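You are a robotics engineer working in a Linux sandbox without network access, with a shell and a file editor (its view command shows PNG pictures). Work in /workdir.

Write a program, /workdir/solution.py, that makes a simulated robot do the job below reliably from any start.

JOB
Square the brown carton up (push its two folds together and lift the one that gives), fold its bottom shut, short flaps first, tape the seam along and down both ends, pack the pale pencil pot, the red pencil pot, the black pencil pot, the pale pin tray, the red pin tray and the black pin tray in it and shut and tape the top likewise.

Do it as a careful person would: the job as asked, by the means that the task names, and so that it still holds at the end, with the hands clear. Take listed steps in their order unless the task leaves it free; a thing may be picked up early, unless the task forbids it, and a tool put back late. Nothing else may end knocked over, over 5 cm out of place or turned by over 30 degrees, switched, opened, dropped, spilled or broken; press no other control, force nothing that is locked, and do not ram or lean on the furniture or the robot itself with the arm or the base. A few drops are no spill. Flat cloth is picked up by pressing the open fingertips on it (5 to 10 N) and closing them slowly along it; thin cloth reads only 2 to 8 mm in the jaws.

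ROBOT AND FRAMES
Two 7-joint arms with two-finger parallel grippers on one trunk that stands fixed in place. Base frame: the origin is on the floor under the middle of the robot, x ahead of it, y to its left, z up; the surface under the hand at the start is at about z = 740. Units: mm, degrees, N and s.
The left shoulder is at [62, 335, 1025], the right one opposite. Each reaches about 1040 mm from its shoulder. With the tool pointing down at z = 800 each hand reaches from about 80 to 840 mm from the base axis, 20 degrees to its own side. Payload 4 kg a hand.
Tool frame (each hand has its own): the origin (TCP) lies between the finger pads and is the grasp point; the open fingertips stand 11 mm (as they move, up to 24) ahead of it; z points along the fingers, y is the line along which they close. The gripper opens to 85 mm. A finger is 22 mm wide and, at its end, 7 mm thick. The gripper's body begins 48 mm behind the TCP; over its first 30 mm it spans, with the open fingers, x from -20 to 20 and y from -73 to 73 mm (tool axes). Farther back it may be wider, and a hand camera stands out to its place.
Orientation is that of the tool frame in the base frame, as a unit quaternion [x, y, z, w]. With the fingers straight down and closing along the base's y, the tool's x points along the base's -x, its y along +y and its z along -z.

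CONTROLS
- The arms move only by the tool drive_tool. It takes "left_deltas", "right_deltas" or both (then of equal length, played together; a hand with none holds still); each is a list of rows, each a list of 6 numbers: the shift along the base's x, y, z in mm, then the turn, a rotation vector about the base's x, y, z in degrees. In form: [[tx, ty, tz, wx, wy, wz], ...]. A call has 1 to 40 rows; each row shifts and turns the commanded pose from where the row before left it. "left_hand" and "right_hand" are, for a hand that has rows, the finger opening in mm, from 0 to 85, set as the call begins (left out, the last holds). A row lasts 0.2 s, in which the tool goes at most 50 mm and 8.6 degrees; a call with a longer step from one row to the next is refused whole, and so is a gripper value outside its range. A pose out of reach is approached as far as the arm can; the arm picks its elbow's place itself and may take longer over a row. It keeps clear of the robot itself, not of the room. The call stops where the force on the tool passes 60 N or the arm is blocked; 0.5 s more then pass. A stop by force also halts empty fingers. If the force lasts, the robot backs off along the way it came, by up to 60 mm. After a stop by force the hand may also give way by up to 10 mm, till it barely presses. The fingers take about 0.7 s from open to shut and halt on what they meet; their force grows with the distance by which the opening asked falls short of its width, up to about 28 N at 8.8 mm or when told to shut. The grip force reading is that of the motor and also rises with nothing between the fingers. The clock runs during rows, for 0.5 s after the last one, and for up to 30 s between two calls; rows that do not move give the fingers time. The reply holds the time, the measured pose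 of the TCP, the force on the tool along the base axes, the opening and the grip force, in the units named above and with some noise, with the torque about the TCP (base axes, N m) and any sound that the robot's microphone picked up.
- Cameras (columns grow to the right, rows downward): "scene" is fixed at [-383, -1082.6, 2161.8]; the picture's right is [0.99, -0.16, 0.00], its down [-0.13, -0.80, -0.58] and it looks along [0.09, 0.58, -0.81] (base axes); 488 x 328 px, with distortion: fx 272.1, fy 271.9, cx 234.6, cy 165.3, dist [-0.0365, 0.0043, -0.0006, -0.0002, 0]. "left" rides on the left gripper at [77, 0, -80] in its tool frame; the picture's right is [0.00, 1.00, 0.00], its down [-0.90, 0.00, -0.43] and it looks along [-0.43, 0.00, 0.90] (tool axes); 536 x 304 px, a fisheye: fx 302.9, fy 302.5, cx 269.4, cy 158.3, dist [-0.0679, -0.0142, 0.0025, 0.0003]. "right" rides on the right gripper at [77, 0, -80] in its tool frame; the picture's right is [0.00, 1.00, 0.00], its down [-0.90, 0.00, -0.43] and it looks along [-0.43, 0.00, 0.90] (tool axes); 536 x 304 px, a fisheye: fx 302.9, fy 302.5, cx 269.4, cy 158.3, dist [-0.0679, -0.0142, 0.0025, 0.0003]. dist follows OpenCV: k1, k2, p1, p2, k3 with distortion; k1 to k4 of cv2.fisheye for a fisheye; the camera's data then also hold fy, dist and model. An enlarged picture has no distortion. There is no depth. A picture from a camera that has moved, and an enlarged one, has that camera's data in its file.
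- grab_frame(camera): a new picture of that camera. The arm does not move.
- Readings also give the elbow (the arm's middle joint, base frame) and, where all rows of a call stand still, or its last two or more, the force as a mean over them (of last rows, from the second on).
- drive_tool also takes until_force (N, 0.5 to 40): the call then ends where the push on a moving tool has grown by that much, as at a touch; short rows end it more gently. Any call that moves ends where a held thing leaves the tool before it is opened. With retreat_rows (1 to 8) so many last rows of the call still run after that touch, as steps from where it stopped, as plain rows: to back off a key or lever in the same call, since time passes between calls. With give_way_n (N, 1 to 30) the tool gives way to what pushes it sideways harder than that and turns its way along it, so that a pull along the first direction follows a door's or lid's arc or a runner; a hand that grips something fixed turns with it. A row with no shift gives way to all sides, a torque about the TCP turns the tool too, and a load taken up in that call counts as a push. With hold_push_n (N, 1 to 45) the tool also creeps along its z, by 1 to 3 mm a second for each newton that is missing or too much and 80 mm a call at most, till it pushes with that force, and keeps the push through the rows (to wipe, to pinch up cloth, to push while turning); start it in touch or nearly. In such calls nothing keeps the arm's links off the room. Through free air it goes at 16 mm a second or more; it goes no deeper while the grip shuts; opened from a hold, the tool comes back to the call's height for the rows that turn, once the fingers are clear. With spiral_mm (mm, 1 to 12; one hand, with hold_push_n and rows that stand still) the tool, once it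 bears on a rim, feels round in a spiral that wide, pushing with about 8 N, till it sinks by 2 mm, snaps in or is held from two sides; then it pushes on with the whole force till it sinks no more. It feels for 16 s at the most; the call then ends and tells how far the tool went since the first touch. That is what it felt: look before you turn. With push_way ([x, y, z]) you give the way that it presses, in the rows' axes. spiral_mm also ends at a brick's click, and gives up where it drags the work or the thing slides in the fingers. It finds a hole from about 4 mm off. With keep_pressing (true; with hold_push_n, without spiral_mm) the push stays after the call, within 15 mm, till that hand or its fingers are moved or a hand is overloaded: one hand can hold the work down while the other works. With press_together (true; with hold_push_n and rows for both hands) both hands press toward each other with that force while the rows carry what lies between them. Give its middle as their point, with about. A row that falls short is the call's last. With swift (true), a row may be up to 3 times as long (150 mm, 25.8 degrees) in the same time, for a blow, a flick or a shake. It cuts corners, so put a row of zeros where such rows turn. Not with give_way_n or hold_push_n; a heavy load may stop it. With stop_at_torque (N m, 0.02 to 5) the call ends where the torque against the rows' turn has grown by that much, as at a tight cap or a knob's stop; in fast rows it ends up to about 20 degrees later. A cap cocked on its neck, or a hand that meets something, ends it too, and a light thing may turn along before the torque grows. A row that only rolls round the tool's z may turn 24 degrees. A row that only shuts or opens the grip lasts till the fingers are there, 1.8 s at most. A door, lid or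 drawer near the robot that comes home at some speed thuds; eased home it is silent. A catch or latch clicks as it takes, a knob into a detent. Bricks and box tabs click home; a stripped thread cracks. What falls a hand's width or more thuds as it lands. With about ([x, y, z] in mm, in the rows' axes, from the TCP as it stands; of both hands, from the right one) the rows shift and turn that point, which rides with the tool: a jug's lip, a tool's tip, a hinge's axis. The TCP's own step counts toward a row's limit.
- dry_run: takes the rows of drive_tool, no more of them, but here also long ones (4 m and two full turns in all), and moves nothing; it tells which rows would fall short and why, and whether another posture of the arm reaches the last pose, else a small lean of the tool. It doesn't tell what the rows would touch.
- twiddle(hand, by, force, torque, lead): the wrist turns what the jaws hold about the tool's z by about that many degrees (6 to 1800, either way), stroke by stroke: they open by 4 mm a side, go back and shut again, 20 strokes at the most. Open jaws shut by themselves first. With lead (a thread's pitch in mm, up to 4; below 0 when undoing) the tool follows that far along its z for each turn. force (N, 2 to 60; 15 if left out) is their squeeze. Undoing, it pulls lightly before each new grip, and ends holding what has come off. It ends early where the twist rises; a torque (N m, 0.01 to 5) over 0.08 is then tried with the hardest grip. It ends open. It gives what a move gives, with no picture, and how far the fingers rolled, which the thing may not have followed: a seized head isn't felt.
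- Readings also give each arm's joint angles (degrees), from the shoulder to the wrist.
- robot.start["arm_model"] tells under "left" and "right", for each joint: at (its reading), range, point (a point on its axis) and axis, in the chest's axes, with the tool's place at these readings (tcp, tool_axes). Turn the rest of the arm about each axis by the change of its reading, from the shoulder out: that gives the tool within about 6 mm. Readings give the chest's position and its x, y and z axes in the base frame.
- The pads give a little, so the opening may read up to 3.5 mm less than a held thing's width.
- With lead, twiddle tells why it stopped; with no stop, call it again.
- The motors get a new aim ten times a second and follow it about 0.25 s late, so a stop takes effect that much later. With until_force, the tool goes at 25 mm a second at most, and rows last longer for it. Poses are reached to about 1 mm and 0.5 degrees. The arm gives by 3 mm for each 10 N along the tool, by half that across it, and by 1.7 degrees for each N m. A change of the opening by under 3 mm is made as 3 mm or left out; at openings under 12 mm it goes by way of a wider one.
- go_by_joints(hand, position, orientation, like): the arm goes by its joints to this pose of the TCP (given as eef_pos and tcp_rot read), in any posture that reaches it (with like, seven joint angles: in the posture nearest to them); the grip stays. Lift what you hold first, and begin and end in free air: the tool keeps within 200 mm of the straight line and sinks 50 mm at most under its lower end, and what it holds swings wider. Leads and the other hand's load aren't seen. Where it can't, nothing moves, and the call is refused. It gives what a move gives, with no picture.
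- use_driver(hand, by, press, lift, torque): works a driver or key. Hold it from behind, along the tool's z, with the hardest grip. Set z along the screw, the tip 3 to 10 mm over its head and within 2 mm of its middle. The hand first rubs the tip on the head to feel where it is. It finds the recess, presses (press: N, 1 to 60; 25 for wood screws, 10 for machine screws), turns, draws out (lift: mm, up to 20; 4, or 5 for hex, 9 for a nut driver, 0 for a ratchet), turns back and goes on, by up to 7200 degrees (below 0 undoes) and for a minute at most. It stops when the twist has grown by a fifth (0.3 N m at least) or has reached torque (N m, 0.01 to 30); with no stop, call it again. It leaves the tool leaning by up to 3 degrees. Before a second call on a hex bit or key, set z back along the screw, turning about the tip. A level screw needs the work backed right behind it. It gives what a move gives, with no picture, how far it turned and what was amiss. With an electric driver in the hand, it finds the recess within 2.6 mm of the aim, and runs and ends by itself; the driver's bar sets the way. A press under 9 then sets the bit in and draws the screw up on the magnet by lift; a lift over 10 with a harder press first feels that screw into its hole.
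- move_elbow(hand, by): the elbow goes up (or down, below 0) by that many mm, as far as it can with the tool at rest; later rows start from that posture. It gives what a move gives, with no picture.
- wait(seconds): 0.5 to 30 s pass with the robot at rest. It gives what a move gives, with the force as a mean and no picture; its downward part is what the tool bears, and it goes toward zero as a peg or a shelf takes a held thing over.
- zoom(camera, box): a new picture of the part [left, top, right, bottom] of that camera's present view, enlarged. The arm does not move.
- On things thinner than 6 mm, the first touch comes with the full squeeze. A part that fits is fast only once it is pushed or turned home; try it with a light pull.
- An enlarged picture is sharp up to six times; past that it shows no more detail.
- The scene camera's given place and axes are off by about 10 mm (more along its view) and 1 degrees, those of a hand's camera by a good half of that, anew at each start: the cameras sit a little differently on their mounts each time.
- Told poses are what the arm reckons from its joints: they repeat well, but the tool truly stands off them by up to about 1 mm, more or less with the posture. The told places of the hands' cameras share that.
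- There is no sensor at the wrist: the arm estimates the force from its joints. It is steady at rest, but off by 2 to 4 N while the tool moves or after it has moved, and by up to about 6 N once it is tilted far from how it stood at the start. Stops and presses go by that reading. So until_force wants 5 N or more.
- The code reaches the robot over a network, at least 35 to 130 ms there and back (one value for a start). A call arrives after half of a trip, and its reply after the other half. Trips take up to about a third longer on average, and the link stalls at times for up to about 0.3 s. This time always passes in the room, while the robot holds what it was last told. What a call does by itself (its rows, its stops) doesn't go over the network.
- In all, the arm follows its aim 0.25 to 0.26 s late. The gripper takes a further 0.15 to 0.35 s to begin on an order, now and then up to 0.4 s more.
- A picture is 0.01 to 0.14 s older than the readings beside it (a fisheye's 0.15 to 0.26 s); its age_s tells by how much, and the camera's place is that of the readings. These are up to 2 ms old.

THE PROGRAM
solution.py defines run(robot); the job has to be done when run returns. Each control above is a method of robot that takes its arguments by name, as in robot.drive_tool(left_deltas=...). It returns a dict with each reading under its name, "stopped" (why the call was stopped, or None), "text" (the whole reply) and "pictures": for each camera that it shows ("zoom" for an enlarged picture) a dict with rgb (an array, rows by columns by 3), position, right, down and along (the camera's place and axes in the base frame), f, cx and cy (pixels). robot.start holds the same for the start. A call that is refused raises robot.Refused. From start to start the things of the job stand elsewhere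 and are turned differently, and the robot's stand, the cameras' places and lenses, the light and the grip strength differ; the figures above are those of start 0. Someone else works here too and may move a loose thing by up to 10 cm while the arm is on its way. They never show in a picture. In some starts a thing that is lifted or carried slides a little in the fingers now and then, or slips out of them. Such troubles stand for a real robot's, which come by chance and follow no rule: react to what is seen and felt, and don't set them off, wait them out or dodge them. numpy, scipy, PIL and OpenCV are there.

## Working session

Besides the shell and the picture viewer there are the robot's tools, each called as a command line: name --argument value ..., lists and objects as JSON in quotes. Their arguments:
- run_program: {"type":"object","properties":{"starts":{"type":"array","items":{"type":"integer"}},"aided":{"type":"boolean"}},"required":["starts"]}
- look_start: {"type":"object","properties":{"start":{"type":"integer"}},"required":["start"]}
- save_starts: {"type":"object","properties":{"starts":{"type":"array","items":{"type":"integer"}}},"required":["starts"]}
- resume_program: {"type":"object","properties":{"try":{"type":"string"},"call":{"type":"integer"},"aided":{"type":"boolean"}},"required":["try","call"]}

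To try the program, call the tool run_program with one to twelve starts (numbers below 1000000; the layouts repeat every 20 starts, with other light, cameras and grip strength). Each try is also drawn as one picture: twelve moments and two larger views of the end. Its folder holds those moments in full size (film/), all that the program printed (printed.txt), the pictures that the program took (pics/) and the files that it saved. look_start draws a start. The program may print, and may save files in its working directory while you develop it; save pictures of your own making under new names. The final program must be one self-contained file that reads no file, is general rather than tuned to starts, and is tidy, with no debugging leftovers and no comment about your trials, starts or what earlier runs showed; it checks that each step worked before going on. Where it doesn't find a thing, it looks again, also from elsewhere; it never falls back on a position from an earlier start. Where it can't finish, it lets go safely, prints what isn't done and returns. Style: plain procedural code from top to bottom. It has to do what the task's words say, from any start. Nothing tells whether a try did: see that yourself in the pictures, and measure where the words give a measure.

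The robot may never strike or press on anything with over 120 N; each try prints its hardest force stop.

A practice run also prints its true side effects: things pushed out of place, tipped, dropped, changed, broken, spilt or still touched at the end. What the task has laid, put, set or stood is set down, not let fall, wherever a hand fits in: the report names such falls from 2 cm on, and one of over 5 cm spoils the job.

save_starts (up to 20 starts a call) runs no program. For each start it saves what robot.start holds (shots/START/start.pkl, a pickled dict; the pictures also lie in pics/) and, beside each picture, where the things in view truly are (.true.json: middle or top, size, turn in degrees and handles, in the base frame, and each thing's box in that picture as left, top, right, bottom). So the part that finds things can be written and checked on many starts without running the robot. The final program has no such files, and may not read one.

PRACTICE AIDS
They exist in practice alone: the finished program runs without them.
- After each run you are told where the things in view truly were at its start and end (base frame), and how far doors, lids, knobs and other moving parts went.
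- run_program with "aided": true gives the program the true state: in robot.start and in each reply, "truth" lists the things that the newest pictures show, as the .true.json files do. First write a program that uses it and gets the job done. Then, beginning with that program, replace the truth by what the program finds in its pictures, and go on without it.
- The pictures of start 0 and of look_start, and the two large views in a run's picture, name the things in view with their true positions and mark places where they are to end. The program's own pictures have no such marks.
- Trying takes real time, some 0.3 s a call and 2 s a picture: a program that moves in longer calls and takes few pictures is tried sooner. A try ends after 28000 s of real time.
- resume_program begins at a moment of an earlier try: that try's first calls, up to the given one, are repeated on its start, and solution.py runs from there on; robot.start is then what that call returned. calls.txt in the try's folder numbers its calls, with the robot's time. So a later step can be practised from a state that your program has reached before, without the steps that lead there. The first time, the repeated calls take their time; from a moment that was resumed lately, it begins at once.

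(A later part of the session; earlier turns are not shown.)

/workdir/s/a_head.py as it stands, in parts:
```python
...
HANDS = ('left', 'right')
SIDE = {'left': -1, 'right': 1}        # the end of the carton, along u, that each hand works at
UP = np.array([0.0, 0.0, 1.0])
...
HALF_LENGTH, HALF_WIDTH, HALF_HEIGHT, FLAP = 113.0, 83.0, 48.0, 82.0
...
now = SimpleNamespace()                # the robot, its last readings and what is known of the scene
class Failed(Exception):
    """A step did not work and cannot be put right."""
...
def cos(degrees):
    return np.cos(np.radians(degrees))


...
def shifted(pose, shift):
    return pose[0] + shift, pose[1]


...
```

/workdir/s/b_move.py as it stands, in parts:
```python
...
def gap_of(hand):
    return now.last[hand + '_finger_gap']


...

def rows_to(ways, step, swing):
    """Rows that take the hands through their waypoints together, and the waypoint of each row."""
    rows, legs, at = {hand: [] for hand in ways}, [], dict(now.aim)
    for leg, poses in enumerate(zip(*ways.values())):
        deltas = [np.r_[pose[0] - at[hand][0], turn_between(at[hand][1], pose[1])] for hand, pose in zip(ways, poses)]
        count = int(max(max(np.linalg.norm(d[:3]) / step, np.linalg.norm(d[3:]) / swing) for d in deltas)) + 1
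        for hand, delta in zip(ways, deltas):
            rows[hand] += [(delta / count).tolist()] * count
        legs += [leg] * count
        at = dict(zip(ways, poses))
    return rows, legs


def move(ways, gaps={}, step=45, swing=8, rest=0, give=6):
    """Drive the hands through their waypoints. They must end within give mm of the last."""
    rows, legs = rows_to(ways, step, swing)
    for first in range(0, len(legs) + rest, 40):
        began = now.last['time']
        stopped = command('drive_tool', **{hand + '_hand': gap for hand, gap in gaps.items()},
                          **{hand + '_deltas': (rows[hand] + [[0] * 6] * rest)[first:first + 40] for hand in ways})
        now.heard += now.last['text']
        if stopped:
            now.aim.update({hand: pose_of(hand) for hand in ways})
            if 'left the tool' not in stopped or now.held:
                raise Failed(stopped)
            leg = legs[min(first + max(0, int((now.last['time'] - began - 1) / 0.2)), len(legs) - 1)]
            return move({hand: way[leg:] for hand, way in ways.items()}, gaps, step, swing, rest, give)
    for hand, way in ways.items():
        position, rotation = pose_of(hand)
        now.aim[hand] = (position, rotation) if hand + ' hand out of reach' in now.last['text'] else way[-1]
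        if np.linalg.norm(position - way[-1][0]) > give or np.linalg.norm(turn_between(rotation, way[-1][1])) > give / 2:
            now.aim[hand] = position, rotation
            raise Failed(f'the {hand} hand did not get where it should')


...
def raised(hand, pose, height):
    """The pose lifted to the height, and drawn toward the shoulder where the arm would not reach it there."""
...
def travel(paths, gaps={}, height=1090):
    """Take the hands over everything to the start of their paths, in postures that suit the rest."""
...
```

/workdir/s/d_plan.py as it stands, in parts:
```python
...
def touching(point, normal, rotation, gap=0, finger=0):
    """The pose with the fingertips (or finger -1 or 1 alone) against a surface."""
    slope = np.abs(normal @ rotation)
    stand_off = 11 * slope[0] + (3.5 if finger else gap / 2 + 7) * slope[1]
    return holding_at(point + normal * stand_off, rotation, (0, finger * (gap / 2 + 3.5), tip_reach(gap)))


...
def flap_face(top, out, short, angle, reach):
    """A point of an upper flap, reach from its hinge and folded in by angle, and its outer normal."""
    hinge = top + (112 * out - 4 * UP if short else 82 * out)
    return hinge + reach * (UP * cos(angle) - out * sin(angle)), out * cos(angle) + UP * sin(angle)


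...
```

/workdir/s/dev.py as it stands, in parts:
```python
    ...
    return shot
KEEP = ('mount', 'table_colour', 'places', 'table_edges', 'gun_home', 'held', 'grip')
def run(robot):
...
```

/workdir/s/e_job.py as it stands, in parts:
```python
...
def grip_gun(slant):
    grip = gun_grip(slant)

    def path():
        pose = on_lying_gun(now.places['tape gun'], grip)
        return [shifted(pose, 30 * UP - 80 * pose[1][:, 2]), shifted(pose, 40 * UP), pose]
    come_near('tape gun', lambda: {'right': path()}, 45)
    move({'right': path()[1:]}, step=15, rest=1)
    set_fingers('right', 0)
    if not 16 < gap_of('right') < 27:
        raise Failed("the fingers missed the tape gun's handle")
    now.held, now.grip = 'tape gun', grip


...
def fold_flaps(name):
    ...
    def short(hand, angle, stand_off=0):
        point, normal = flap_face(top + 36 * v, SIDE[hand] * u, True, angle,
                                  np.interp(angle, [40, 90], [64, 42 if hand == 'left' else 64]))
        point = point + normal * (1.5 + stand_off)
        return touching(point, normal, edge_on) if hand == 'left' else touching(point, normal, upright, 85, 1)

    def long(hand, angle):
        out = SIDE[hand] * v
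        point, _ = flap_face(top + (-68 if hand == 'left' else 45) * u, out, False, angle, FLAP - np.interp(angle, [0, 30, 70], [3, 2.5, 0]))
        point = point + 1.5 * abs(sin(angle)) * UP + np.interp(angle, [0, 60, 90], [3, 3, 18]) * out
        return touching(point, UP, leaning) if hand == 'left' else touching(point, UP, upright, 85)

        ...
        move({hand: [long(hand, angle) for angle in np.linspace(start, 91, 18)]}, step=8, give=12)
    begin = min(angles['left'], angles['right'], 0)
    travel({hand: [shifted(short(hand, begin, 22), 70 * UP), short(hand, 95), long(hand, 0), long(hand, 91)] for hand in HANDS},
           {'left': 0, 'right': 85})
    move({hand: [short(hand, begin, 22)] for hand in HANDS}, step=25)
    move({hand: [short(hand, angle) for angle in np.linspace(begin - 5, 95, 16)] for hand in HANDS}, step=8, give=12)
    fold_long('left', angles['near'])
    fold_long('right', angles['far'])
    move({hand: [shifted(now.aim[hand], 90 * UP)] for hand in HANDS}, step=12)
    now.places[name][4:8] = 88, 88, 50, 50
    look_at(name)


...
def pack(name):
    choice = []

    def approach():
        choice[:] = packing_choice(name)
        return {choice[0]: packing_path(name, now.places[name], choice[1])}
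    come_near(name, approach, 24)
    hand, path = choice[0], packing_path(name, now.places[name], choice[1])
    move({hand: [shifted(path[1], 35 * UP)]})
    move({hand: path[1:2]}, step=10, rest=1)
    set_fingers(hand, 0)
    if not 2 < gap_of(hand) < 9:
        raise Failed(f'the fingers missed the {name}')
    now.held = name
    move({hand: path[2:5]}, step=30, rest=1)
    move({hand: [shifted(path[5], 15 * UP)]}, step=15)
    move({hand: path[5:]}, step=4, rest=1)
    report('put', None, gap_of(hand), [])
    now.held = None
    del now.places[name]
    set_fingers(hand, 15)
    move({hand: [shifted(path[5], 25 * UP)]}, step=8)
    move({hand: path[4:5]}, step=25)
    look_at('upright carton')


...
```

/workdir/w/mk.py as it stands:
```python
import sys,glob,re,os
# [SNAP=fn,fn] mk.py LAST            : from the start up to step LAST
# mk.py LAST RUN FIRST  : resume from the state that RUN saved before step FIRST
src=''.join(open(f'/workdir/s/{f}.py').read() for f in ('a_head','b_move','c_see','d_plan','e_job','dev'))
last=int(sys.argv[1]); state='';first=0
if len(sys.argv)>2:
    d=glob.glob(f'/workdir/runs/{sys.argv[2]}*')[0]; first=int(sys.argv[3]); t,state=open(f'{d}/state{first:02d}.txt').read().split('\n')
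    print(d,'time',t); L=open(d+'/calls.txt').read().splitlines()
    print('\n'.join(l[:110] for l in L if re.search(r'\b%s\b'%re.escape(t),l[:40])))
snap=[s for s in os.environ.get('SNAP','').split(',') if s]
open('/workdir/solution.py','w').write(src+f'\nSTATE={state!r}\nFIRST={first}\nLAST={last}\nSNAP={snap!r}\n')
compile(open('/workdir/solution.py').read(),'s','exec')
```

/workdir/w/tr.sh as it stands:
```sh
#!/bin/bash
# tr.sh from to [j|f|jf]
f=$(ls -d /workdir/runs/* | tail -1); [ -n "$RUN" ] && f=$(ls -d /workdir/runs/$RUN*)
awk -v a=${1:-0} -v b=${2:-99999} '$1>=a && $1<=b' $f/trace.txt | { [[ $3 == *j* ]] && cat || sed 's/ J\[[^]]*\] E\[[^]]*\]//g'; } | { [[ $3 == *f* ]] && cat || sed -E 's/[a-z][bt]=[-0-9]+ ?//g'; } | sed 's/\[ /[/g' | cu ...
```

run_program --starts '[0,1,2,6]' --aided true

```text
start 0: the program ran to its end; ended at 256 s after 97 calls; force stops 0; side effects: tape gun is still touched; picture: runs/055_start0/film.png
truly, at the start (base frame, mm): brown carton middle [473.0, -307.0, 742.0], turned -105.0 degrees; pale pencil pot middle [357.0, 175.0, 775.0], turned 55.0 degrees; brown carton inside top [432.0, -296.0, 823.0], turned -105.0 degrees; red pencil pot middle [357.0, 45.0, 775.0], turned -108.0 degrees; black pencil pot middle [603.0, 117.0, 775.0], turned -4.0 degrees; pale pin tray middle [345.0, -67.0, 757.0], turned -99.0 degrees; red pin tray middle [484.0, -78.0, 757.0], turned -170.0 degrees; black pin tray middle [511.0, 44.0, 757.0], turned -16.0 degrees; brown carton left wall middle [481.0, -278.0, 748.0], turned to 2.0 degrees (shut 90.0, open 0.0); brown carton left bottom flap middle [399.0, -256.0, 748.0], turned to 0.0 degrees (shut 90.0, open 0.0); brown carton front bottom flap middle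 [387.0, -284.0, 742.0], turned to 0.0 degrees (shut 90.0, open 0.0); brown carton back wall middle [431.0, -462.0, 751.0], turned to 178.0 degrees (shut 90.0, open 0.0); brown carton back bottom flap middle [345.0, -438.0, 751.0], turned to 0.0 degrees (shut 90.0, open 0.0); brown carton left top flap middle [563.0, -301.0, 748.0], turned to 0.0 degrees (shut 90.0, open 0.0); brown carton front top flap middle [558.0, -331.0, 742.0], turned to 0.0 degrees (shut 90.0, open 0.0); brown carton back top flap middle [516.0, -485.0, 751.0], turned to 0.0 degrees (shut 90.0, open 0.0)
truly, at the end (base frame, mm): brown carton middle [338.0, -325.0, 869.0], turned -83.0 degrees; pale pencil pot middle [357.0, 175.0, 775.0], turned 55.0 degrees; brown carton inside top [419.0, -315.0, 911.0], turned -83.0 degrees; red pencil pot middle [357.0, 45.0, 775.0], turned -108.0 degrees; black pencil pot middle [603.0, 117.0, 775.0], turned -4.0 degrees; pale pin tray middle [345.0, -67.0, 757.0], turned -99.0 degrees; red pin tray middle [484.0, -78.0, 757.0], turned -170.0 degrees; black pin tray middle [511.0, 44.0, 757.0], turned -16.0 degrees; brown carton left bottom flap middle [409.0, -247.0, 913.0], turned to 90.0 degrees (shut 90.0, open 0.0); red tape gun middle [426.0, -428.0, 1028.0], turned 97.0 degrees; brown carton front bottom flap middle [378.0, -320.0, 917.0], turned to 90.3 degrees (shut 90.0, open 0.0); brown carton back bottom flap middle [460.0, -315.0, 917.0], turned to 90.3 degrees (shut 90.0, open 0.0); brown carton left wall middle [405.0, -207.0, 869.0], turned to 87.9 degrees (shut 90.0, open 0.0); brown carton right bottom flap middle [430.0, -388.0, 913.0], turned to 90.0 degrees (shut 90.0, open 0.0); brown carton left top flap middle [405.0, -207.0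, 784.0], turned to 0.0 degrees (shut 90.0, open 0.0); brown carton right wall middle [434.0, -429.0, 869.0], turned to 87.9 degrees (shut 90.0, open 0.0)
truly, parts that move: brown carton left wall turns from 90 (shut) to 0 (open) degrees: 2 at the start, 2 to 134.4 on the way, 87.9 at the end; brown carton left bottom flap turns from 90 (shut) to 0 (open) degrees: 0 at the start, 0 to 90 on the way, 90 at the end; brown carton front bottom flap turns from 90 (shut) to 0 (open) degrees: 0 at the start, -0.6 to 90.3 on the way, 90.3 at the end; brown carton back wall turns from 90 (shut) to 0 (open) degrees: 178 at the start, 45.6 to 178 on the way, 92.1 at the end; brown carton back bottom flap turns from 90 (shut) to 0 (open) degrees: 0 at the start, -7 to 90.3 on the way, 90.3 at the end; brown carton left top flap turns from 90 (shut) to 0 (open) degrees: 0 at the start, 0 to 0 on the way, 0 at the end; brown carton front top flap turns from 90 (shut) to 0 (open) degrees: 0 at the start, 0 to 2.9 on the way, 2.9 at the end; brown carton back top flap turns from 90 (shut) to 0 (open) degrees: 0 at the start, -0.7 to 4.6 on the way, -0.7 at the end
<lambda>:1214 > tape_seam:1150 > move:245 Failed('stopped in row 4 (left hand): the held thing left the tool; the commanded pose is now the measured one') []

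start 1: the program ran to its end; ended at 201 s after 65 calls; force stops 1, the hardest at 65 N; side effects: carton right bottom is still touched; carton front bottom is still touched; picture: runs/055_start1/film.png
truly, at the start (base frame, mm): brown carton middle [588.0, -225.0, 742.0], turned -105.0 degrees; pale pencil pot middle [438.0, 32.0, 775.0], turned 101.0 degrees; brown carton inside top [547.0, -214.0, 823.0], turned -105.0 degrees; red pencil pot middle [495.0, 208.0, 775.0], turned -172.0 degrees; black pencil pot middle [534.0, 116.0, 775.0], turned -140.0 degrees; pale pin tray middle [388.0, -104.0, 757.0], turned -43.0 degrees; red pin tray middle [405.0, 199.0, 757.0], turned -129.0 degrees; black pin tray middle [572.0, 11.0, 757.0], turned -171.0 degrees; brown carton front bottom flap middle [502.0, -202.0, 742.0], turned to 0.0 degrees (shut 90.0, open 0.0); brown carton left bottom flap middle [513.0, -174.0, 748.0], turned to 0.0 degrees (shut 90.0, open 0.0); brown carton back bottom flap middle [461.0, -356.0, 751.0], turned to 0.0 degrees (shut 90.0, open 0.0); brown carton left wall middle [595.0, -195.0, 748.0], turned to 2.0 degrees (shut 90.0, open 0.0); brown carton back wall middle [547.0, -379.0, 751.0], turned to 178.0 degrees (shut 90.0, open 0.0); brown carton left top flap middle [678.0, -217.0, 748.0], turned to 0.0 degrees (shut 90.0, open 0.0); brown carton front top flap middle [674.0, -247.0, 742.0], turned to 0.0 degrees (shut 90.0, open 0.0); brown carton back top flap middle [633.0, -402.0, 751.0], turned to 0.0 degrees (shut 90.0, open 0.0)
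truly, at the end (base frame, mm): brown carton middle [381.0, -322.0, 868.0], turned -88.0 degrees; pale pencil pot middle [438.0, 32.0, 775.0], turned 101.0 degrees; brown carton inside top [463.0, -319.0, 909.0], turned -88.0 degrees; red pencil pot middle [495.0, 208.0, 775.0], turned -172.0 degrees; black pencil pot middle [534.0, 116.0, 775.0], turned -140.0 degrees; pale pin tray middle [388.0, -104.0, 757.0], turned -43.0 degrees; red pin tray middle [405.0, 199.0, 757.0], turned -129.0 degrees; black pin tray middle [572.0, 11.0, 757.0], turned -171.0 degrees; brown carton right bottom flap middle [465.0, -387.0, 910.0], turned to 91.8 degrees (shut 90.0, open 0.0); brown carton front bottom flap middle [386.0, -322.0, 957.0], turned to 4.9 degrees (shut 90.0, open 0.0); brown carton back bottom flap middle [547.0, -309.0, 954.0], turned to -1.4 degrees (shut 90.0, open 0.0); brown carton left bottom flap middle [461.0, -231.0, 941.0], turned to 42.1 degrees (shut 90.0, open 0.0); brown carton back wall middle [544.0, -309.0, 866.0], turned to 87.9 degrees (shut 90.0, open 0.0); brown carton right wall middle [467.0, -427.0, 867.0], turned to 92.1 degrees (shut 90.0, open 0.0); brown carton left wall middle [458.0, -204.0, 867.0], turned to 92.1 degrees (shut 90.0, open 0.0); brown carton back top flap middle [531.0, -310.0, 779.0], turned to 17.1 degrees (shut 90.0, open 0.0)
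truly, parts that move: brown carton front bottom flap turns from 90 (shut) to 0 (open) degrees: 0 at the start, -1.4 to 4.9 on the way, 4.9 at the end; brown carton left bottom flap turns from 90 (shut) to 0 (open) degrees: 0 at the start, 0 to 84.6 on the way, 42.1 at the end; brown carton back bottom flap turns from 90 (shut) to 0 (open) degrees: 0 at the start, -6.8 to 0 on the way, -1.4 at the end; brown carton left wall turns from 90 (shut) to 0 (open) degrees: 2 at the start, 2 to 134.3 on the way, 92.1 at the end; brown carton back wall turns from 90 (shut) to 0 (open) degrees: 178 at the start, 45.7 to 178 on the way, 87.9 at the end; brown carton left top flap turns from 90 (shut) to 0 (open) degrees: 0 at the start, 0 to 0 on the way, 0 at the end; brown carton front top flap turns from 90 (shut) to 0 (open) degrees: 0 at the start, 0 to 0 on the way, 0 at the end; brown carton back top flap turns from 90 (shut) to 0 (open) degrees: 0 at the start, 0 to 17.1 on the way, 17.1 at the end
<lambda>:1213 > fold_flaps:1094 > fold_long:1088 > move:245 Failed('stopped in row 17 (left hand): the force on the tool passed its limit at 65 N (the readings are from after the stop); the commanded pose is now the measured one') []

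start 2: the program ran to its end; ended at 221 s after 67 calls; force stops 1, the hardest at 66 N; side effects: carton left bottom is still touched; carton back bottom is still touched; picture: runs/055_start2/film.png
truly, at the start (base frame, mm): brown carton middle [504.0, -306.0, 742.0], turned -107.0 degrees; pale pencil pot middle [535.0, -93.0, 775.0], turned 177.0 degrees; brown carton inside top [464.0, -294.0, 823.0], turned -107.0 degrees; red pencil pot middle [612.0, -90.0, 775.0], turned -3.0 degrees; black pencil pot middle [374.0, 14.0, 775.0], turned -6.0 degrees; pale pin tray middle [432.0, -80.0, 757.0], turned -145.0 degrees; red pin tray middle [495.0, 113.0, 757.0], turned 23.0 degrees; black pin tray middle [646.0, 167.0, 757.0], turned 43.0 degrees; brown carton left bottom flap middle [432.0, -253.0, 748.0], turned to 0.0 degrees (shut 90.0, open 0.0); brown carton left wall middle [513.0, -277.0, 748.0], turned to 2.0 degrees (shut 90.0, open 0.0); brown carton front bottom flap middle [419.0, -280.0, 742.0], turned to 0.0 degrees (shut 90.0, open 0.0); brown carton left top flap middle [594.0, -301.0, 748.0], turned to 0.0 degrees (shut 90.0, open 0.0); brown carton front top flap middle [590.0, -331.0, 742.0], turned to 0.0 degrees (shut 90.0, open 0.0); brown carton back bottom flap middle [374.0, -434.0, 751.0], turned to 0.0 degrees (shut 90.0, open 0.0); brown carton back wall middle [459.0, -459.0, 751.0], turned to 178.0 degrees (shut 90.0, open 0.0); brown carton back top flap middle [544.0, -484.0, 751.0], turned to 0.0 degrees (shut 90.0, open 0.0)
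truly, at the end (base frame, mm): brown carton middle [302.0, -326.0, 868.0], turned -85.0 degrees; pale pencil pot middle [535.0, -93.0, 775.0], turned 177.0 degrees; brown carton inside top [383.0, -319.0, 911.0], turned -85.0 degrees; red pencil pot middle [612.0, -90.0, 775.0], turned -3.0 degrees; black pencil pot middle [374.0, 14.0, 775.0], turned -6.0 degrees; pale pin tray middle [432.0, -80.0, 757.0], turned -145.0 degrees; red pin tray middle [495.0, 113.0, 757.0], turned 23.0 degrees; black pin tray middle [646.0, 167.0, 757.0], turned 43.0 degrees; brown carton left bottom flap middle [378.0, -247.0, 917.0], turned to 84.6 degrees (shut 90.0, open 0.0); brown carton back bottom flap middle [462.0, -310.0, 957.0], turned to 3.1 degrees (shut 90.0, open 0.0); brown carton left wall middle [374.0, -207.0, 869.0], turned to 90.9 degrees (shut 90.0, open 0.0); brown carton right bottom flap middle [389.0, -398.0, 938.0], turned to 51.8 degrees (shut 90.0, open 0.0); brown carton front bottom flap middle [302.0, -326.0, 957.0], turned to 0.8 degrees (shut 90.0, open 0.0); brown carton back wall middle [465.0, -310.0, 869.0], turned to 89.1 degrees (shut 90.0, open 0.0); brown carton right wall middle [392.0, -430.0, 869.0], turned to 90.9 degrees (shut 90.0, open 0.0); brown carton left top flap middle [374.0, -206.0, 784.0], turned to -0.1 degrees (shut 90.0, open 0.0)
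truly, parts that move: brown carton left bottom flap turns from 90 (shut) to 0 (open) degrees: 0 at the start, 0 to 85 on the way, 84.6 at the end; brown carton left wall turns from 90 (shut) to 0 (open) degrees: 2 at the start, 2 to 134.3 on the way, 90.9 at the end; brown carton front bottom flap turns from 90 (shut) to 0 (open) degrees: 0 at the start, -0.6 to 0.8 on the way, 0.8 at the end; brown carton left top flap turns from 90 (shut) to 0 (open) degrees: 0 at the start, -0.1 to 0 on the way, -0.1 at the end; brown carton front top flap turns from 90 (shut) to 0 (open) degrees: 0 at the start, 0 to 1.8 on the way, 1.8 at the end; brown carton back bottom flap turns from 90 (shut) to 0 (open) degrees: 0 at the start, -6 to 3.1 on the way, 3.1 at the end; brown carton back wall turns from 90 (shut) to 0 (open) degrees: 178 at the start, 45.7 to 178 on the way, 89.1 at the end; brown carton back top flap turns from 90 (shut) to 0 (open) degrees: 0 at the start, 0 to 4.7 on the way, 0.4 at the end
<lambda>:1213 > fold_flaps:1095 > fold_long:1088 > move:245 Failed('stopped in row 14 (right hand): the force on the tool passed its limit at 66 N (the readings are from after the stop); the commanded pose is now the measured one') []

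start 6: the program ran to its end; ended at 183 s after 55 calls; force stops 1, the hardest at 65 N; side effects: carton right bottom is still touched; carton front bottom is still touched; picture: runs/055_start6/film.png
truly, at the start (base frame, mm): brown carton middle [554.0, -135.0, 742.0], turned -114.0 degrees; pale pencil pot middle [470.0, 316.0, 775.0], turned 123.0 degrees; brown carton inside top [516.0, -118.0, 823.0], turned -114.0 degrees; red pencil pot middle [593.0, 303.0, 775.0], turned 141.0 degrees; black pencil pot middle [425.0, 182.0, 775.0], turned 172.0 degrees; pale pin tray middle [428.0, 88.0, 757.0], turned 42.0 degrees; red pin tray middle [537.0, 163.0, 757.0], turned 21.0 degrees; black pin tray middle [748.0, 122.0, 757.0], turned 135.0 degrees; brown carton left wall middle [567.0, -108.0, 748.0], turned to 2.0 degrees (shut 90.0, open 0.0); brown carton left bottom flap middle [489.0, -73.0, 748.0], turned to 0.0 degrees (shut 90.0, open 0.0); brown carton front bottom flap middle [473.0, -98.0, 742.0], turned to 0.0 degrees (shut 90.0, open 0.0); brown carton left top flap middle [644.0, -143.0, 748.0], turned to 0.0 degrees (shut 90.0, open 0.0); brown carton front top flap middle [635.0, -172.0, 742.0], turned to 0.0 degrees (shut 90.0, open 0.0); brown carton back wall middle [488.0, -281.0, 751.0], turned to 178.0 degrees (shut 90.0, open 0.0); brown carton back bottom flap middle [407.0, -244.0, 751.0], turned to 0.0 degrees (shut 90.0, open 0.0); brown carton back top flap middle [569.0, -317.0, 751.0], turned to 0.0 degrees (shut 90.0, open 0.0)
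truly, at the end (base frame, mm): brown carton middle [440.0, -323.0, 868.0], turned -86.0 degrees; pale pencil pot middle [470.0, 316.0, 775.0], turned 123.0 degrees; brown carton inside top [522.0, -318.0, 909.0], turned -86.0 degrees; red pencil pot middle [593.0, 303.0, 775.0], turned 141.0 degrees; black pencil pot middle [425.0, 182.0, 775.0], turned 172.0 degrees; pale pin tray middle [428.0, 88.0, 757.0], turned 42.0 degrees; red pin tray middle [537.0, 163.0, 757.0], turned 21.0 degrees; black pin tray middle [748.0, 122.0, 757.0], turned 135.0 degrees; brown carton right bottom flap middle [525.0, -386.0, 910.0], turned to 91.2 degrees (shut 90.0, open 0.0); brown carton front bottom flap middle [445.0, -323.0, 957.0], turned to 5.3 degrees (shut 90.0, open 0.0); brown carton back bottom flap middle [605.0, -306.0, 954.0], turned to -1.3 degrees (shut 90.0, open 0.0); brown carton back wall middle [603.0, -306.0, 865.0], turned to 87.7 degrees (shut 90.0, open 0.0); brown carton left bottom flap middle [518.0, -230.0, 941.0], turned to 41.7 degrees (shut 90.0, open 0.0); brown carton right wall middle [529.0, -426.0, 867.0], turned to 92.3 degrees (shut 90.0, open 0.0); brown carton left wall middle [514.0, -203.0, 867.0], turned to 92.3 degrees (shut 90.0, open 0.0); brown carton back top flap middle [590.0, -307.0, 779.0], turned to 17.2 degrees (shut 90.0, open 0.0)
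truly, parts that move: brown carton left wall turns from 90 (shut) to 0 (open) degrees: 2 at the start, 2 to 134 on the way, 92.3 at the end; brown carton left bottom flap turns from 90 (shut) to 0 (open) degrees: 0 at the start, 0 to 83.8 on the way, 41.7 at the end; brown carton front bottom flap turns from 90 (shut) to 0 (open) degrees: 0 at the start, -0.5 to 5.3 on the way, 5.3 at the end; brown carton left top flap turns from 90 (shut) to 0 (open) degrees: 0 at the start, 0 to 0 on the way, 0 at the end; brown carton front top flap turns from 90 (shut) to 0 (open) degrees: 0 at the start, 0 to 0 on the way, 0 at the end; brown carton back wall turns from 90 (shut) to 0 (open) degrees: 178 at the start, 46 to 178 on the way, 87.7 at the end; brown carton back bottom flap turns from 90 (shut) to 0 (open) degrees: 0 at the start, -6.5 to 0 on the way, -1.3 at the end; brown carton back top flap turns from 90 (shut) to 0 (open) degrees: 0 at the start, -0.3 to 17.2 on the way, 17.2 at the end
<lambda>:1213 > fold_flaps:1094 > fold_long:1088 > move:245 Failed('stopped in row 17 (left hand): the force on the tool passed its limit at 65 N (the readings are from after the stop); the commanded pose is now the measured one') []
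```

```bash
cd /workdir; for s in 0 1 2 6; do echo == $s; grep -A3 "^3 stand" runs/055_start$s/log.txt | cut -c1-200; RUN=055_start$s w/tr.sh 0 9999 f | grep -A9 -m1 fold_flaps | tail -n +2 | sed -E 's/[a-z]t=[-0-9]+ ?//g' | cut -c1-200; done; RUN=055_start0 w/tr.sh 235 9999
```

```text
== 0
3 stand it bottom up t 102.7
  162 inverted carton [ 422 -338  -80    0    1    1    0    2    0    0    1    0] 0.94 err [0.3 2.2 0. ] lb=0 rb=-0 fb=0 bb=0 lt=0 lw=90
4 fold its bottom shut t 161.9
  211 inverted carton [ 418 -316  -83    2   88   88   50   43    0    0    2    1] 1.00 err [-0.7  2.1  0. ] fb=51 lb=89 rb=88 bb=44 lt=0 lw=88
176.9 change_posture:3 R[474 -423 1090] F[4 0 1] g85 |rb=-0 bb=0 lb=0 fb=0 lw=90 [341 -354 869] y-80 t90
180.2 fold_flaps:25 L[430 -176 1066] F[0 -1 0] g0 R[474 -423 1058] F[2 0 -1] g85 |rb=-0 lb=0 bb=0 fb=0 lw=90 [341 -354 869] y-80 t90
181.4 fold_flaps:27 L[431 -176 995] F[2 0 1] g0 R[474 -423 988] F[1 0 0] g85 |rb=-0 lb=0 bb=0 fb=0 lw=90 [341 -354 869] y-80 t90
187.3 fold_flaps:28 L[445 -252 943] F[0 -2 7] g0 R[458 -334 924] F[2 -2 8] g88 |lb=86 bb=-7 rb=89 fb=-1 lw=88 [339 -331 869] y-83 t90
191.3 fold_long:2 L[326 -273 1044] F[2 0 0] g0 |bb=-1 rb=90 lb=87 fb=-1 lw=88 [338 -325 869] y-83 t90
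193.0 fold_long:3 L[325 -273 1020] F[1 -1 4] g0 |bb=-1 rb=90 fb=-0 lb=87 lw=88 [338 -325 869] y-83 t90
197.2 fold_long:4 L[394 -260 942] F[4 -1 5] g0 |lb=90 bb=-1 rb=92 fb=89 lw=88 [335 -325 869] y-83 t90
199.3 fold_long:2 R[511 -369 1033] F[1 0 -2] g85 |lb=90 fb=89 bb=-1 rb=90 lw=88 [335 -325 869] y-83 t90
201.1 fold_long:3 R[511 -368 1008] F[2 -1 1] g85 |lb=90 fb=89 bb=-1 rb=90 lw=88 [335 -325 869] y-83 t90
== 1
3 stand it bottom up t 108.2
  168 inverted carton [ 425 -338  -80    1    2    2   -1    2    0    0    1    1] 0.91 err [1.8 0.8 0. ] lb=0 rb=-0 fb=0 bb=0 lt=0 lw=89
4 fold its bottom shut t 168.2
180.8 change_posture:3 R[478 -423 1090] F[0 -1 0] g85 |rb=-0 bb=0 lb=0 fb=0 lw=89 [342 -353 869] y-80 t90
184.2 fold_flaps:25 L[433 -176 1066] F[0 -1 2] g0 R[476 -423 1058] F[2 -1 0] g85 |rb=-0 lb=0 bb=0 fb=0 lw=89 [342 -353 869] y-80 t90
185.4 fold_flaps:27 L[432 -176 996] F[0 0 2] g0 R[476 -423 988] F[2 0 1] g85 |rb=-0 lb=0 bb=0 fb=0 lw=89 [342 -353 869] y-80 t90
191.4 fold_flaps:28 L[447 -252 944] F[-1 0 10] g0 R[460 -336 924] F[2 -4 5] g87 |lb=85 bb=-7 rb=89 fb=-1 lw=88 [340 -331 869] y-83 t90
195.4 fold_long:2 L[325 -274 1043] F[1 0 1] g0 |bb=-1 rb=92 fb=-1 lb=42 lw=88 [339 -323 869] y-83 t90
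197.2 fold_long:3 L[326 -273 1020] F[0 -1 6] g0 |bb=-1 rb=92 fb=-1 lb=42 lw=88 [339 -323 869] y-83 t90
201.3 fold_long:4 L[389 -268 1017] F[0 1 7] g0 |rb=92 fb=5 bb=-1 lb=42 lw=92 [381 -322 868] y-88 t91 STOP stopped in row 17 (left hand): the force on the tool passed
== 2
3 stand it bottom up t 102.0
  181 inverted carton [ 424 -339  -78    2    3    1   -1    2   -1    0    1    0] 0.91 err [1.4 1.  0. ] lb=0 rb=-0 fb=0 bb=0 rt=-0 lw=88
4 fold its bottom shut t 180.6
194.6 change_posture:3 L[428 -177 1090] F[0 -3 2] g85 |lb=0 rb=-0 bb=0 fb=0 lw=88 [342 -354 869] y-79 t90
196.7 fold_flaps:25 L[428 -177 1067] F[0 -3 2] g0 R[479 -422 1058] F[0 0 0] g85 |rb=-0 lb=0 bb=0 fb=0 lw=88 [342 -354 869] y-79 t90
197.8 fold_flaps:27 L[428 -177 997] F[0 -1 1] g0 R[479 -423 988] F[0 0 -1] g85 |rb=-0 lb=0 bb=0 fb=0 lw=88 [342 -354 869] y-79 t90
203.8 fold_flaps:28 L[444 -252 946] F[-1 0 9] g0 R[462 -337 924] F[2 -7 7] g87 |lb=82 bb=-6 rb=88 fb=-1 lw=88 [340 -335 869] y-82 t90
207.8 fold_long:2 L[323 -276 1045] F[2 -1 1] g0 |bb=-1 rb=88 fb=-1 lb=58 lw=88 [337 -323 869] y-82 t90
209.5 fold_long:3 L[324 -276 1019] F[0 -2 2] g0 |bb=-1 rb=88 fb=-1 lb=58 lw=88 [337 -323 869] y-82 t90
213.7 fold_long:4 L[392 -262 943] F[2 -2 7] g0 |lb=83 rb=90 bb=-1 fb=1 lw=88 [335 -323 869] y-82 t90
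215.8 fold_long:2 R[515 -367 1032] F[-1 -1 1] g85 |lb=85 fb=1 bb=-1 rb=52 lw=88 [335 -323 869] y-82 t90
217.6 fold_long:3 R[515 -366 1008] F[0 0 4] g85 |lb=85 bb=-2 fb=1 rb=52 lw=88 [335 -323 869] y-82 t90
== 6
3 stand it bottom up t 87.4
  148 inverted carton [ 485 -337  -79    1    1   -1   -1    1    0    0    1    0] 0.96 err [0.2 1.8 0. ] lb=0 rb=-0 fb=0 bb=0 lt=0 lw=89
4 fold its bottom shut t 148.3
162.8 change_posture:3 R[538 -423 1090] F[1 -1 2] g85 |rb=-0 bb=0 lb=0 fb=0 lw=89 [404 -353 869] y-79 t90
166.1 fold_flaps:25 L[490 -174 1065] F[0 0 -1] g0 R[538 -422 1058] F[1 -3 -1] g85 |rb=-0 lb=0 bb=0 fb=0 lw=89 [404 -353 869] y-79 t90
167.5 fold_flaps:27 L[490 -174 996] F[-1 0 -1] g0 R[538 -422 988] F[-1 -3 -1] g85 |rb=-0 lb=0 bb=0 fb=0 lw=89 [404 -353 869] y-79 t90
173.4 fold_flaps:28 L[506 -251 945] F[-2 0 7] g0 R[522 -334 924] F[1 -9 6] g86 |lb=84 bb=-6 rb=89 fb=-0 lw=88 [401 -333 869] y-82 t90
177.4 fold_long:2 L[384 -273 1044] F[1 0 -1] g0 |bb=-1 rb=92 fb=-0 lb=42 lw=88 [399 -324 869] y-82 t90
179.0 fold_long:3 L[385 -273 1020] F[-1 -1 1] g0 |bb=-1 rb=92 fb=-0 lb=42 lw=88 [399 -324 869] y-82 t90
183.1 fold_long:4 L[449 -267 1017] F[-2 1 5] g0 |rb=91 fb=5 bb=-1 lb=42 lw=92 [440 -323 868] y-86 t91 STOP stopped in row 17 (left hand): the force on the tool passed
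237.1 tape_seam:26 L[411 -250 1021] F[0 0 1] g85 |lw=88 [337 -325 869] y-83 t90 [456 -601 1065] y98 t90
240.9 tape_seam:27 L[412 -252 932] F[-2 3 25] g88 |lw=88 [338 -325 869] y-83 t90 [456 -601 1065] y98 t90
242.4 tape_seam:28 R[444 -594 1010] F[1 2 -3] g22 |lw=88 [338 -325 869] y-83 t90 [447 -581 959] y96 t90
245.0 tape_seam:29 R[439 -565 1011] F[1 -9 -5] g22 |lw=88 [338 -325 869] y-83 t90 [442 -555 959] y95 t91
253.5 tape_seam:30 R[425 -452 1080] F[2 0 0] g22 |lw=88 [338 -325 869] y-83 t90 [428 -442 1029] y96 t90 heard: rip, rip, rip, rip, rip, rip
254.7 tape_seam:30 R[423 -437 1080] F[-1 -2 -1] g22 |lw=88 [338 -325 869] y-83 t90 [426 -428 1029] y96 t90 heard: rip
256.4 tape_seam:31 L[411 -250 950] F[1 0 1] g85 |lw=88 [338 -325 869] y-83 t90 [426 -428 1028] y97 t90 STOP stopped in row 4 (left hand): the held thing left the tool;
```

```bash
cd /workdir; python3 - <<'E'
p='s/b_move.py'; s=open(p).read()
s=s.replace('''            if 'left the tool' not in stopped or now.held:
                raise Failed(stopped)
''','''            check_hold()
            if 'left the tool' not in stopped:
                raise Failed(stopped)
''')
s=s.replace('''def rows_to(''','''def check_hold():
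    """Fingers that have come shut have lost what they held."""
    if now.held and gap_of(now.holder) < (12 if now.held == 'tape gun' else 1.5):
        lost, now.held = now.held, None
        raise Failed(f'the {lost} has slipped out of the fingers')


def rows_to(''')
open(p,'w').write(s)
p='s/e_job.py'; s=open(p).read()
s=s.replace("now.held, now.grip = 'tape gun', grip","now.held, now.holder, now.grip = 'tape gun', 'right', grip")
s=s.replace("    now.held = name\n","    now.held, now.holder = name, hand\n")
a=s.index("    def long(hand, angle):"); b=s.index("    move({hand: [shifted(now.aim[hand], 90 * UP)] for hand in HANDS}, step=12)")
s=s[:a]+'''    def long(hand, angle, stand_off=0):
        point, normal = flap_face(top + (-68 if hand == 'left' else 45) * u, SIDE[hand] * v, False, angle, 64)
        point = point + normal * (1.5 + stand_off)
        return touching(point, normal, leaning) if hand == 'left' else touching(point, normal, upright, 85)

    def fold_long(hand, start):
        outside = long(hand, start, 14)
        over = shifted(outside, (FLAP + 12 - 64 * cos(start)) * UP)
        move({hand: [raised(hand, now.aim[hand], over[0][2]), over]}, step=25)
        move({hand: [outside]}, step=12)
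        move({hand: [long(hand, angle) for angle in np.linspace(start - 5, 93, 16)]}, step=8, give=12)
    begin = min(angles['left'], angles['right'], 0)
    travel({hand: [shifted(short(hand, begin, 22), 70 * UP), short(hand, 95), long(hand, 0), long(hand, 91)] for hand in HANDS},
           {'left': 0, 'right': 85})
    move({hand: [short(hand, begin, 22)] for hand in HANDS}, step=25)
    stages = {'left': (begin - 5, 25, 75, 95, 95), 'right': (begin - 5, 22, 38, 55, 95)}
    move({hand: [short(hand, angle) for angle in np.interp(np.arange(0, 4.1, 0.25), range(5), stages[hand])]
          for hand in HANDS}, step=8, give=12)
    fold_long('left', angles['near'])
    fold_long('right', angles['far'])
'''+s[b:]
open(p,'w').write(s)
p='s/dev.py'; s=open(p).read()
s=s.replace("'held', 'grip')","'held', 'holder', 'grip')")
open(p,'w').write(s)
E
SNAP=fold_flaps,fold_long python3 w/mk.py 18 055_start1 4
```

```text
/workdir/runs/055_start1 time 168.2
55 168.2 s drive_tool
```

resume_program --try "055_start1" --call 55 --aided true

```text
start 1: the program ran to its end; ended at 207 s after 20 calls; force stops 0; side effects: carton back bottom is still touched; picture: runs/056_start1/film.png
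truly, at the start (base frame, mm): brown carton middle [588.0, -225.0, 742.0], turned -105.0 degrees; pale pencil pot middle [438.0, 32.0, 775.0], turned 101.0 degrees; brown carton inside top [547.0, -214.0, 823.0], turned -105.0 degrees; red pencil pot middle [495.0, 208.0, 775.0], turned -172.0 degrees; black pencil pot middle [534.0, 116.0, 775.0], turned -140.0 degrees; pale pin tray middle [388.0, -104.0, 757.0], turned -43.0 degrees; red pin tray middle [405.0, 199.0, 757.0], turned -129.0 degrees; black pin tray middle [572.0, 11.0, 757.0], turned -171.0 degrees; brown carton front bottom flap middle [502.0, -202.0, 742.0], turned to 0.0 degrees (shut 90.0, open 0.0); brown carton left bottom flap middle [513.0, -174.0, 748.0], turned to 0.0 degrees (shut 90.0, open 0.0); brown carton back bottom flap middle [461.0, -356.0, 751.0], turned to 0.0 degrees (shut 90.0, open 0.0); brown carton left wall middle [595.0, -195.0, 748.0], turned to 2.0 degrees (shut 90.0, open 0.0); brown carton back wall middle [547.0, -379.0, 751.0], turned to 178.0 degrees (shut 90.0, open 0.0); brown carton left top flap middle [678.0, -217.0, 748.0], turned to 0.0 degrees (shut 90.0, open 0.0); brown carton front top flap middle [674.0, -247.0, 742.0], turned to 0.0 degrees (shut 90.0, open 0.0); brown carton back top flap middle [633.0, -402.0, 751.0], turned to 0.0 degrees (shut 90.0, open 0.0)
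truly, at the end (base frame, mm): brown carton middle [402.0, -306.0, 869.0], turned -102.0 degrees; pale pencil pot middle [438.0, 32.0, 775.0], turned 101.0 degrees; brown carton inside top [482.0, -322.0, 911.0], turned -102.0 degrees; red pencil pot middle [495.0, 208.0, 775.0], turned -172.0 degrees; black pencil pot middle [534.0, 116.0, 775.0], turned -140.0 degrees; pale pin tray middle [388.0, -104.0, 757.0], turned -43.0 degrees; red pin tray middle [405.0, 199.0, 757.0], turned -129.0 degrees; black pin tray middle [572.0, 11.0, 757.0], turned -171.0 degrees; brown carton front bottom flap middle [403.0, -306.0, 958.0], turned to 0.7 degrees (shut 90.0, open 0.0); brown carton back bottom flap middle [562.0, -346.0, 958.0], turned to -1.2 degrees (shut 90.0, open 0.0); brown carton right bottom flap middle [467.0, -404.0, 938.0], turned to 52.4 degrees (shut 90.0, open 0.0); brown carton left bottom flap middle [497.0, -248.0, 938.0], turned to 53.0 degrees (shut 90.0, open 0.0); brown carton back wall middle [561.0, -346.0, 869.0], turned to 92.5 degrees (shut 90.0, open 0.0); brown carton left wall middle [505.0, -216.0, 869.0], turned to 87.5 degrees (shut 90.0, open 0.0); brown carton front top flap middle [401.0, -305.0, 780.0], turned to -1.1 degrees (shut 90.0, open 0.0); brown carton right wall middle [459.0, -435.0, 869.0], turned to 87.5 degrees (shut 90.0, open 0.0)
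truly, parts that move: brown carton front bottom flap turns from 90 (shut) to 0 (open) degrees: 0 at the start, -0.8 to 2.5 on the way, 0.7 at the end; brown carton left bottom flap turns from 90 (shut) to 0 (open) degrees: 0 at the start, 0 to 90.6 on the way, 53 at the end; brown carton back bottom flap turns from 90 (shut) to 0 (open) degrees: 0 at the start, -8.6 to 0 on the way, -1.2 at the end; brown carton left wall turns from 90 (shut) to 0 (open) degrees: 2 at the start, 2 to 134.3 on the way, 87.5 at the end; brown carton back wall turns from 90 (shut) to 0 (open) degrees: 178 at the start, 45.7 to 178 on the way, 92.5 at the end; brown carton left top flap turns from 90 (shut) to 0 (open) degrees: 0 at the start, 0 to 0 on the way, 0 at the end; brown carton front top flap turns from 90 (shut) to 0 (open) degrees: 0 at the start, -2.9 to 0.1 on the way, -1.1 at the end; brown carton back top flap turns from 90 (shut) to 0 (open) degrees: 0 at the start, 0 to 2.4 on the way, 0.5 at the end
<lambda>:1223 > fold_flaps:1105 > fold_long:1095 > move:261 Failed('the right hand did not get where it should') []
```

```bash
cd /workdir; w/tr.sh 0 9999 f | sed -E 's/[a-z]t=[-0-9]+ ?//g' | cut -c1-190; cut -c1-200 runs/056_start1/log.txt
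```

```text
169.1 fold_flaps:25 L[329 -193 1106] F[1 -1 3] g85 R[385 -510 1107] F[3 -2 -2] g85 |lb=0 rb=-0 fb=0 bb=0 lw=89 [342 -353 869] y-80 t90
180.4 change_posture:3 R[477 -424 1089] F[2 -1 -1] g85 |rb=-0 bb=0 lb=0 fb=0 lw=89 [342 -353 869] y-80 t90
183.8 fold_flaps:25 L[432 -176 1067] F[0 -1 2] g0 R[477 -423 1059] F[0 0 1] g85 |rb=-0 lb=0 bb=0 fb=0 lw=89 [342 -353 869] y-80 t90
185.1 fold_flaps:27 L[433 -176 998] F[0 1 2] g0 R[476 -423 989] F[2 1 0] g85 |rb=-0 lb=0 bb=0 fb=0 lw=89 [342 -353 869] y-80 t90
192.4 fold_flaps:29 L[444 -251 940] F[-2 -1 5] g0 R[462 -333 925] F[2 0 6] g86 |lb=90 bb=-9 rb=90 fb=-1 lw=88 [342 -339 869] y-81 t90
196.4 fold_long:3 L[302 -278 1031] F[1 0 2] g0 |bb=-1 rb=91 lb=91 fb=-1 lw=88 [342 -339 869] y-82 t90
197.7 fold_long:4 L[302 -278 1001] F[1 0 3] g0 |bb=-1 rb=91 fb=-1 lb=91 lw=88 [342 -339 869] y-82 t90
203.0 fold_long:5 L[390 -262 941] F[-4 -1 5] g0 |fb=2 rb=90 lb=91 bb=-1 lw=92 [397 -318 869] y-101 t90
205.5 fold_long:3 R[537 -364 1024] F[-1 0 -1] g85 |fb=2 bb=-1 lb=53 rb=52 lw=92 [400 -316 869] y-102 t90
206.8 fold_long:4 R[538 -368 1005] F[-1 -4 15] g87 |fb=1 bb=-1 rb=52 lb=53 lw=88 [402 -305 869] y-102 t90
4 fold its bottom shut t 168.2
```

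```bash
cd /workdir; python3 - <<'E'
p='s/e_job.py'; s=open(p).read()
s=s.replace('''    def fold_long(hand, start):
''','''    def fold_long(hand, start, holder):
        move({holder: [shifted(now.aim[holder], -10 * UP)]}, step=4, give=25)
''')
s=s.replace("fold_long('left', angles['near'])","fold_long('left', angles['near'], 'right')").replace("fold_long('right', angles['far'])","fold_long('right', angles['far'], 'left')")
open(p,'w').write(s)
E
SNAP=fold_flaps,fold_long python3 w/mk.py 18 055_start1 4
```

```text
/workdir/runs/055_start1 time 168.2
55 168.2 s drive_tool
```

resume_program --try "055_start1" --call 55 --aided true

```text
start 1: the program ran to its end; ended at 209 s after 24 calls; force stops 0; side effects: carton back bottom is still touched; picture: runs/057_start1/film.png
truly, at the start (base frame, mm): brown carton middle [588.0, -225.0, 742.0], turned -105.0 degrees; pale pencil pot middle [438.0, 32.0, 775.0], turned 101.0 degrees; brown carton inside top [547.0, -214.0, 823.0], turned -105.0 degrees; red pencil pot middle [495.0, 208.0, 775.0], turned -172.0 degrees; black pencil pot middle [534.0, 116.0, 775.0], turned -140.0 degrees; pale pin tray middle [388.0, -104.0, 757.0], turned -43.0 degrees; red pin tray middle [405.0, 199.0, 757.0], turned -129.0 degrees; black pin tray middle [572.0, 11.0, 757.0], turned -171.0 degrees; brown carton front bottom flap middle [502.0, -202.0, 742.0], turned to 0.0 degrees (shut 90.0, open 0.0); brown carton left bottom flap middle [513.0, -174.0, 748.0], turned to 0.0 degrees (shut 90.0, open 0.0); brown carton back bottom flap middle [461.0, -356.0, 751.0], turned to 0.0 degrees (shut 90.0, open 0.0); brown carton left wall middle [595.0, -195.0, 748.0], turned to 2.0 degrees (shut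 90.0, open 0.0); brown carton back wall middle [547.0, -379.0, 751.0], turned to 178.0 degrees (shut 90.0, open 0.0); brown carton left top flap middle [678.0, -217.0, 748.0], turned to 0.0 degrees (shut 90.0, open 0.0); brown carton front top flap middle [674.0, -247.0, 742.0], turned to 0.0 degrees (shut 90.0, open 0.0); brown carton back top flap middle [633.0, -402.0, 751.0], turned to 0.0 degrees (shut 90.0, open 0.0)
truly, at the end (base frame, mm): brown carton middle [403.0, -304.0, 870.0], turned -102.0 degrees; pale pencil pot middle [438.0, 32.0, 775.0], turned 101.0 degrees; brown carton inside top [483.0, -321.0, 911.0], turned -102.0 degrees; red pencil pot middle [495.0, 208.0, 775.0], turned -172.0 degrees; black pencil pot middle [534.0, 116.0, 775.0], turned -140.0 degrees; pale pin tray middle [388.0, -104.0, 757.0], turned -43.0 degrees; red pin tray middle [405.0, 199.0, 757.0], turned -129.0 degrees; black pin tray middle [572.0, 11.0, 757.0], turned -171.0 degrees; brown carton front bottom flap middle [404.0, -305.0, 959.0], turned to 0.8 degrees (shut 90.0, open 0.0); brown carton back bottom flap middle [563.0, -345.0, 958.0], turned to -1.0 degrees (shut 90.0, open 0.0); brown carton right bottom flap middle [468.0, -400.0, 934.0], turned to 60.1 degrees (shut 90.0, open 0.0); brown carton left bottom flap middle [497.0, -249.0, 935.0], turned to 58.8 degrees (shut 90.0, open 0.0); brown carton left wall middle [506.0, -215.0, 869.0], turned to 87.6 degrees (shut 90.0, open 0.0); brown carton back wall middle [562.0, -344.0, 869.0], turned to 92.4 degrees (shut 90.0, open 0.0); brown carton front top flap middle [402.0, -304.0, 781.0], turned to -1.1 degrees (shut 90.0, open 0.0); brown carton right wall middle [459.0, -434.0, 869.0], turned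 to 87.6 degrees (shut 90.0, open 0.0)
truly, parts that move: brown carton front bottom flap turns from 90 (shut) to 0 (open) degrees: 0 at the start, -0.9 to 2.7 on the way, 0.8 at the end; brown carton left bottom flap turns from 90 (shut) to 0 (open) degrees: 0 at the start, 0 to 99.5 on the way, 58.8 at the end; brown carton back bottom flap turns from 90 (shut) to 0 (open) degrees: 0 at the start, -9 to 0 on the way, -1 at the end; brown carton left wall turns from 90 (shut) to 0 (open) degrees: 2 at the start, 2 to 92.3 on the way, 87.6 at the end; brown carton back wall turns from 90 (shut) to 0 (open) degrees: 178 at the start, 87.7 to 178 on the way, 92.4 at the end; brown carton left top flap turns from 90 (shut) to 0 (open) degrees: 0 at the start, 0 to 0 on the way, 0 at the end; brown carton front top flap turns from 90 (shut) to 0 (open) degrees: 0 at the start, -2.1 to 0 on the way, -1.1 at the end; brown carton back top flap turns from 90 (shut) to 0 (open) degrees: 0 at the start, 0 to 2.4 on the way, 0.9 at the end
<lambda>:1224 > fold_flaps:1106 > fold_long:1096 > move:261 Failed('the right hand did not get where it should') []
```

```bash
cd /workdir; w/tr.sh 190 9999 f | sed -E 's/[a-z]t=[-0-9]+ ?//g' | cut -c1-190; cut -c1-200 runs/057_start1/log.txt
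```

```text
192.3 fold_flaps:30 L[444 -252 940] F[-1 -1 5] g0 R[461 -333 924] F[2 -1 6] g86 |lb=90 bb=-9 rb=91 fb=-1 lw=88 [341 -338 869] y-81 t90
193.6 fold_long:1 R[462 -333 914] F[2 0 6] g86 |lb=98 bb=-9 rb=101 fb=-1 lw=88 [342 -338 870] y-81 t90
197.5 fold_long:4 L[302 -278 1031] F[2 0 2] g0 |bb=-1 rb=102 lb=98 fb=-1 lw=88 [342 -335 869] y-83 t90
198.8 fold_long:5 L[302 -277 1000] F[0 0 2] g0 |bb=-1 rb=102 fb=-1 lb=98 lw=88 [342 -335 869] y-83 t90
204.2 fold_long:6 L[389 -262 941] F[-4 0 6] g0 |fb=3 rb=102 lb=100 bb=-1 lw=92 [396 -317 869] y-101 t90
205.5 fold_long:1 L[390 -263 933] F[-4 1 8] g0 |fb=2 rb=102 lb=100 bb=-1 lw=92 [397 -316 869] y-101 t90
208.0 fold_long:4 R[536 -364 1023] F[0 -1 -1] g85 |fb=2 bb=-1 lb=59 rb=60 lw=92 [400 -315 869] y-102 t90
209.3 fold_long:5 R[539 -368 1005] F[-1 -5 17] g87 |fb=1 bb=-1 rb=60 lb=59 lw=88 [403 -304 870] y-102 t90
4 fold its bottom shut t 168.2
```

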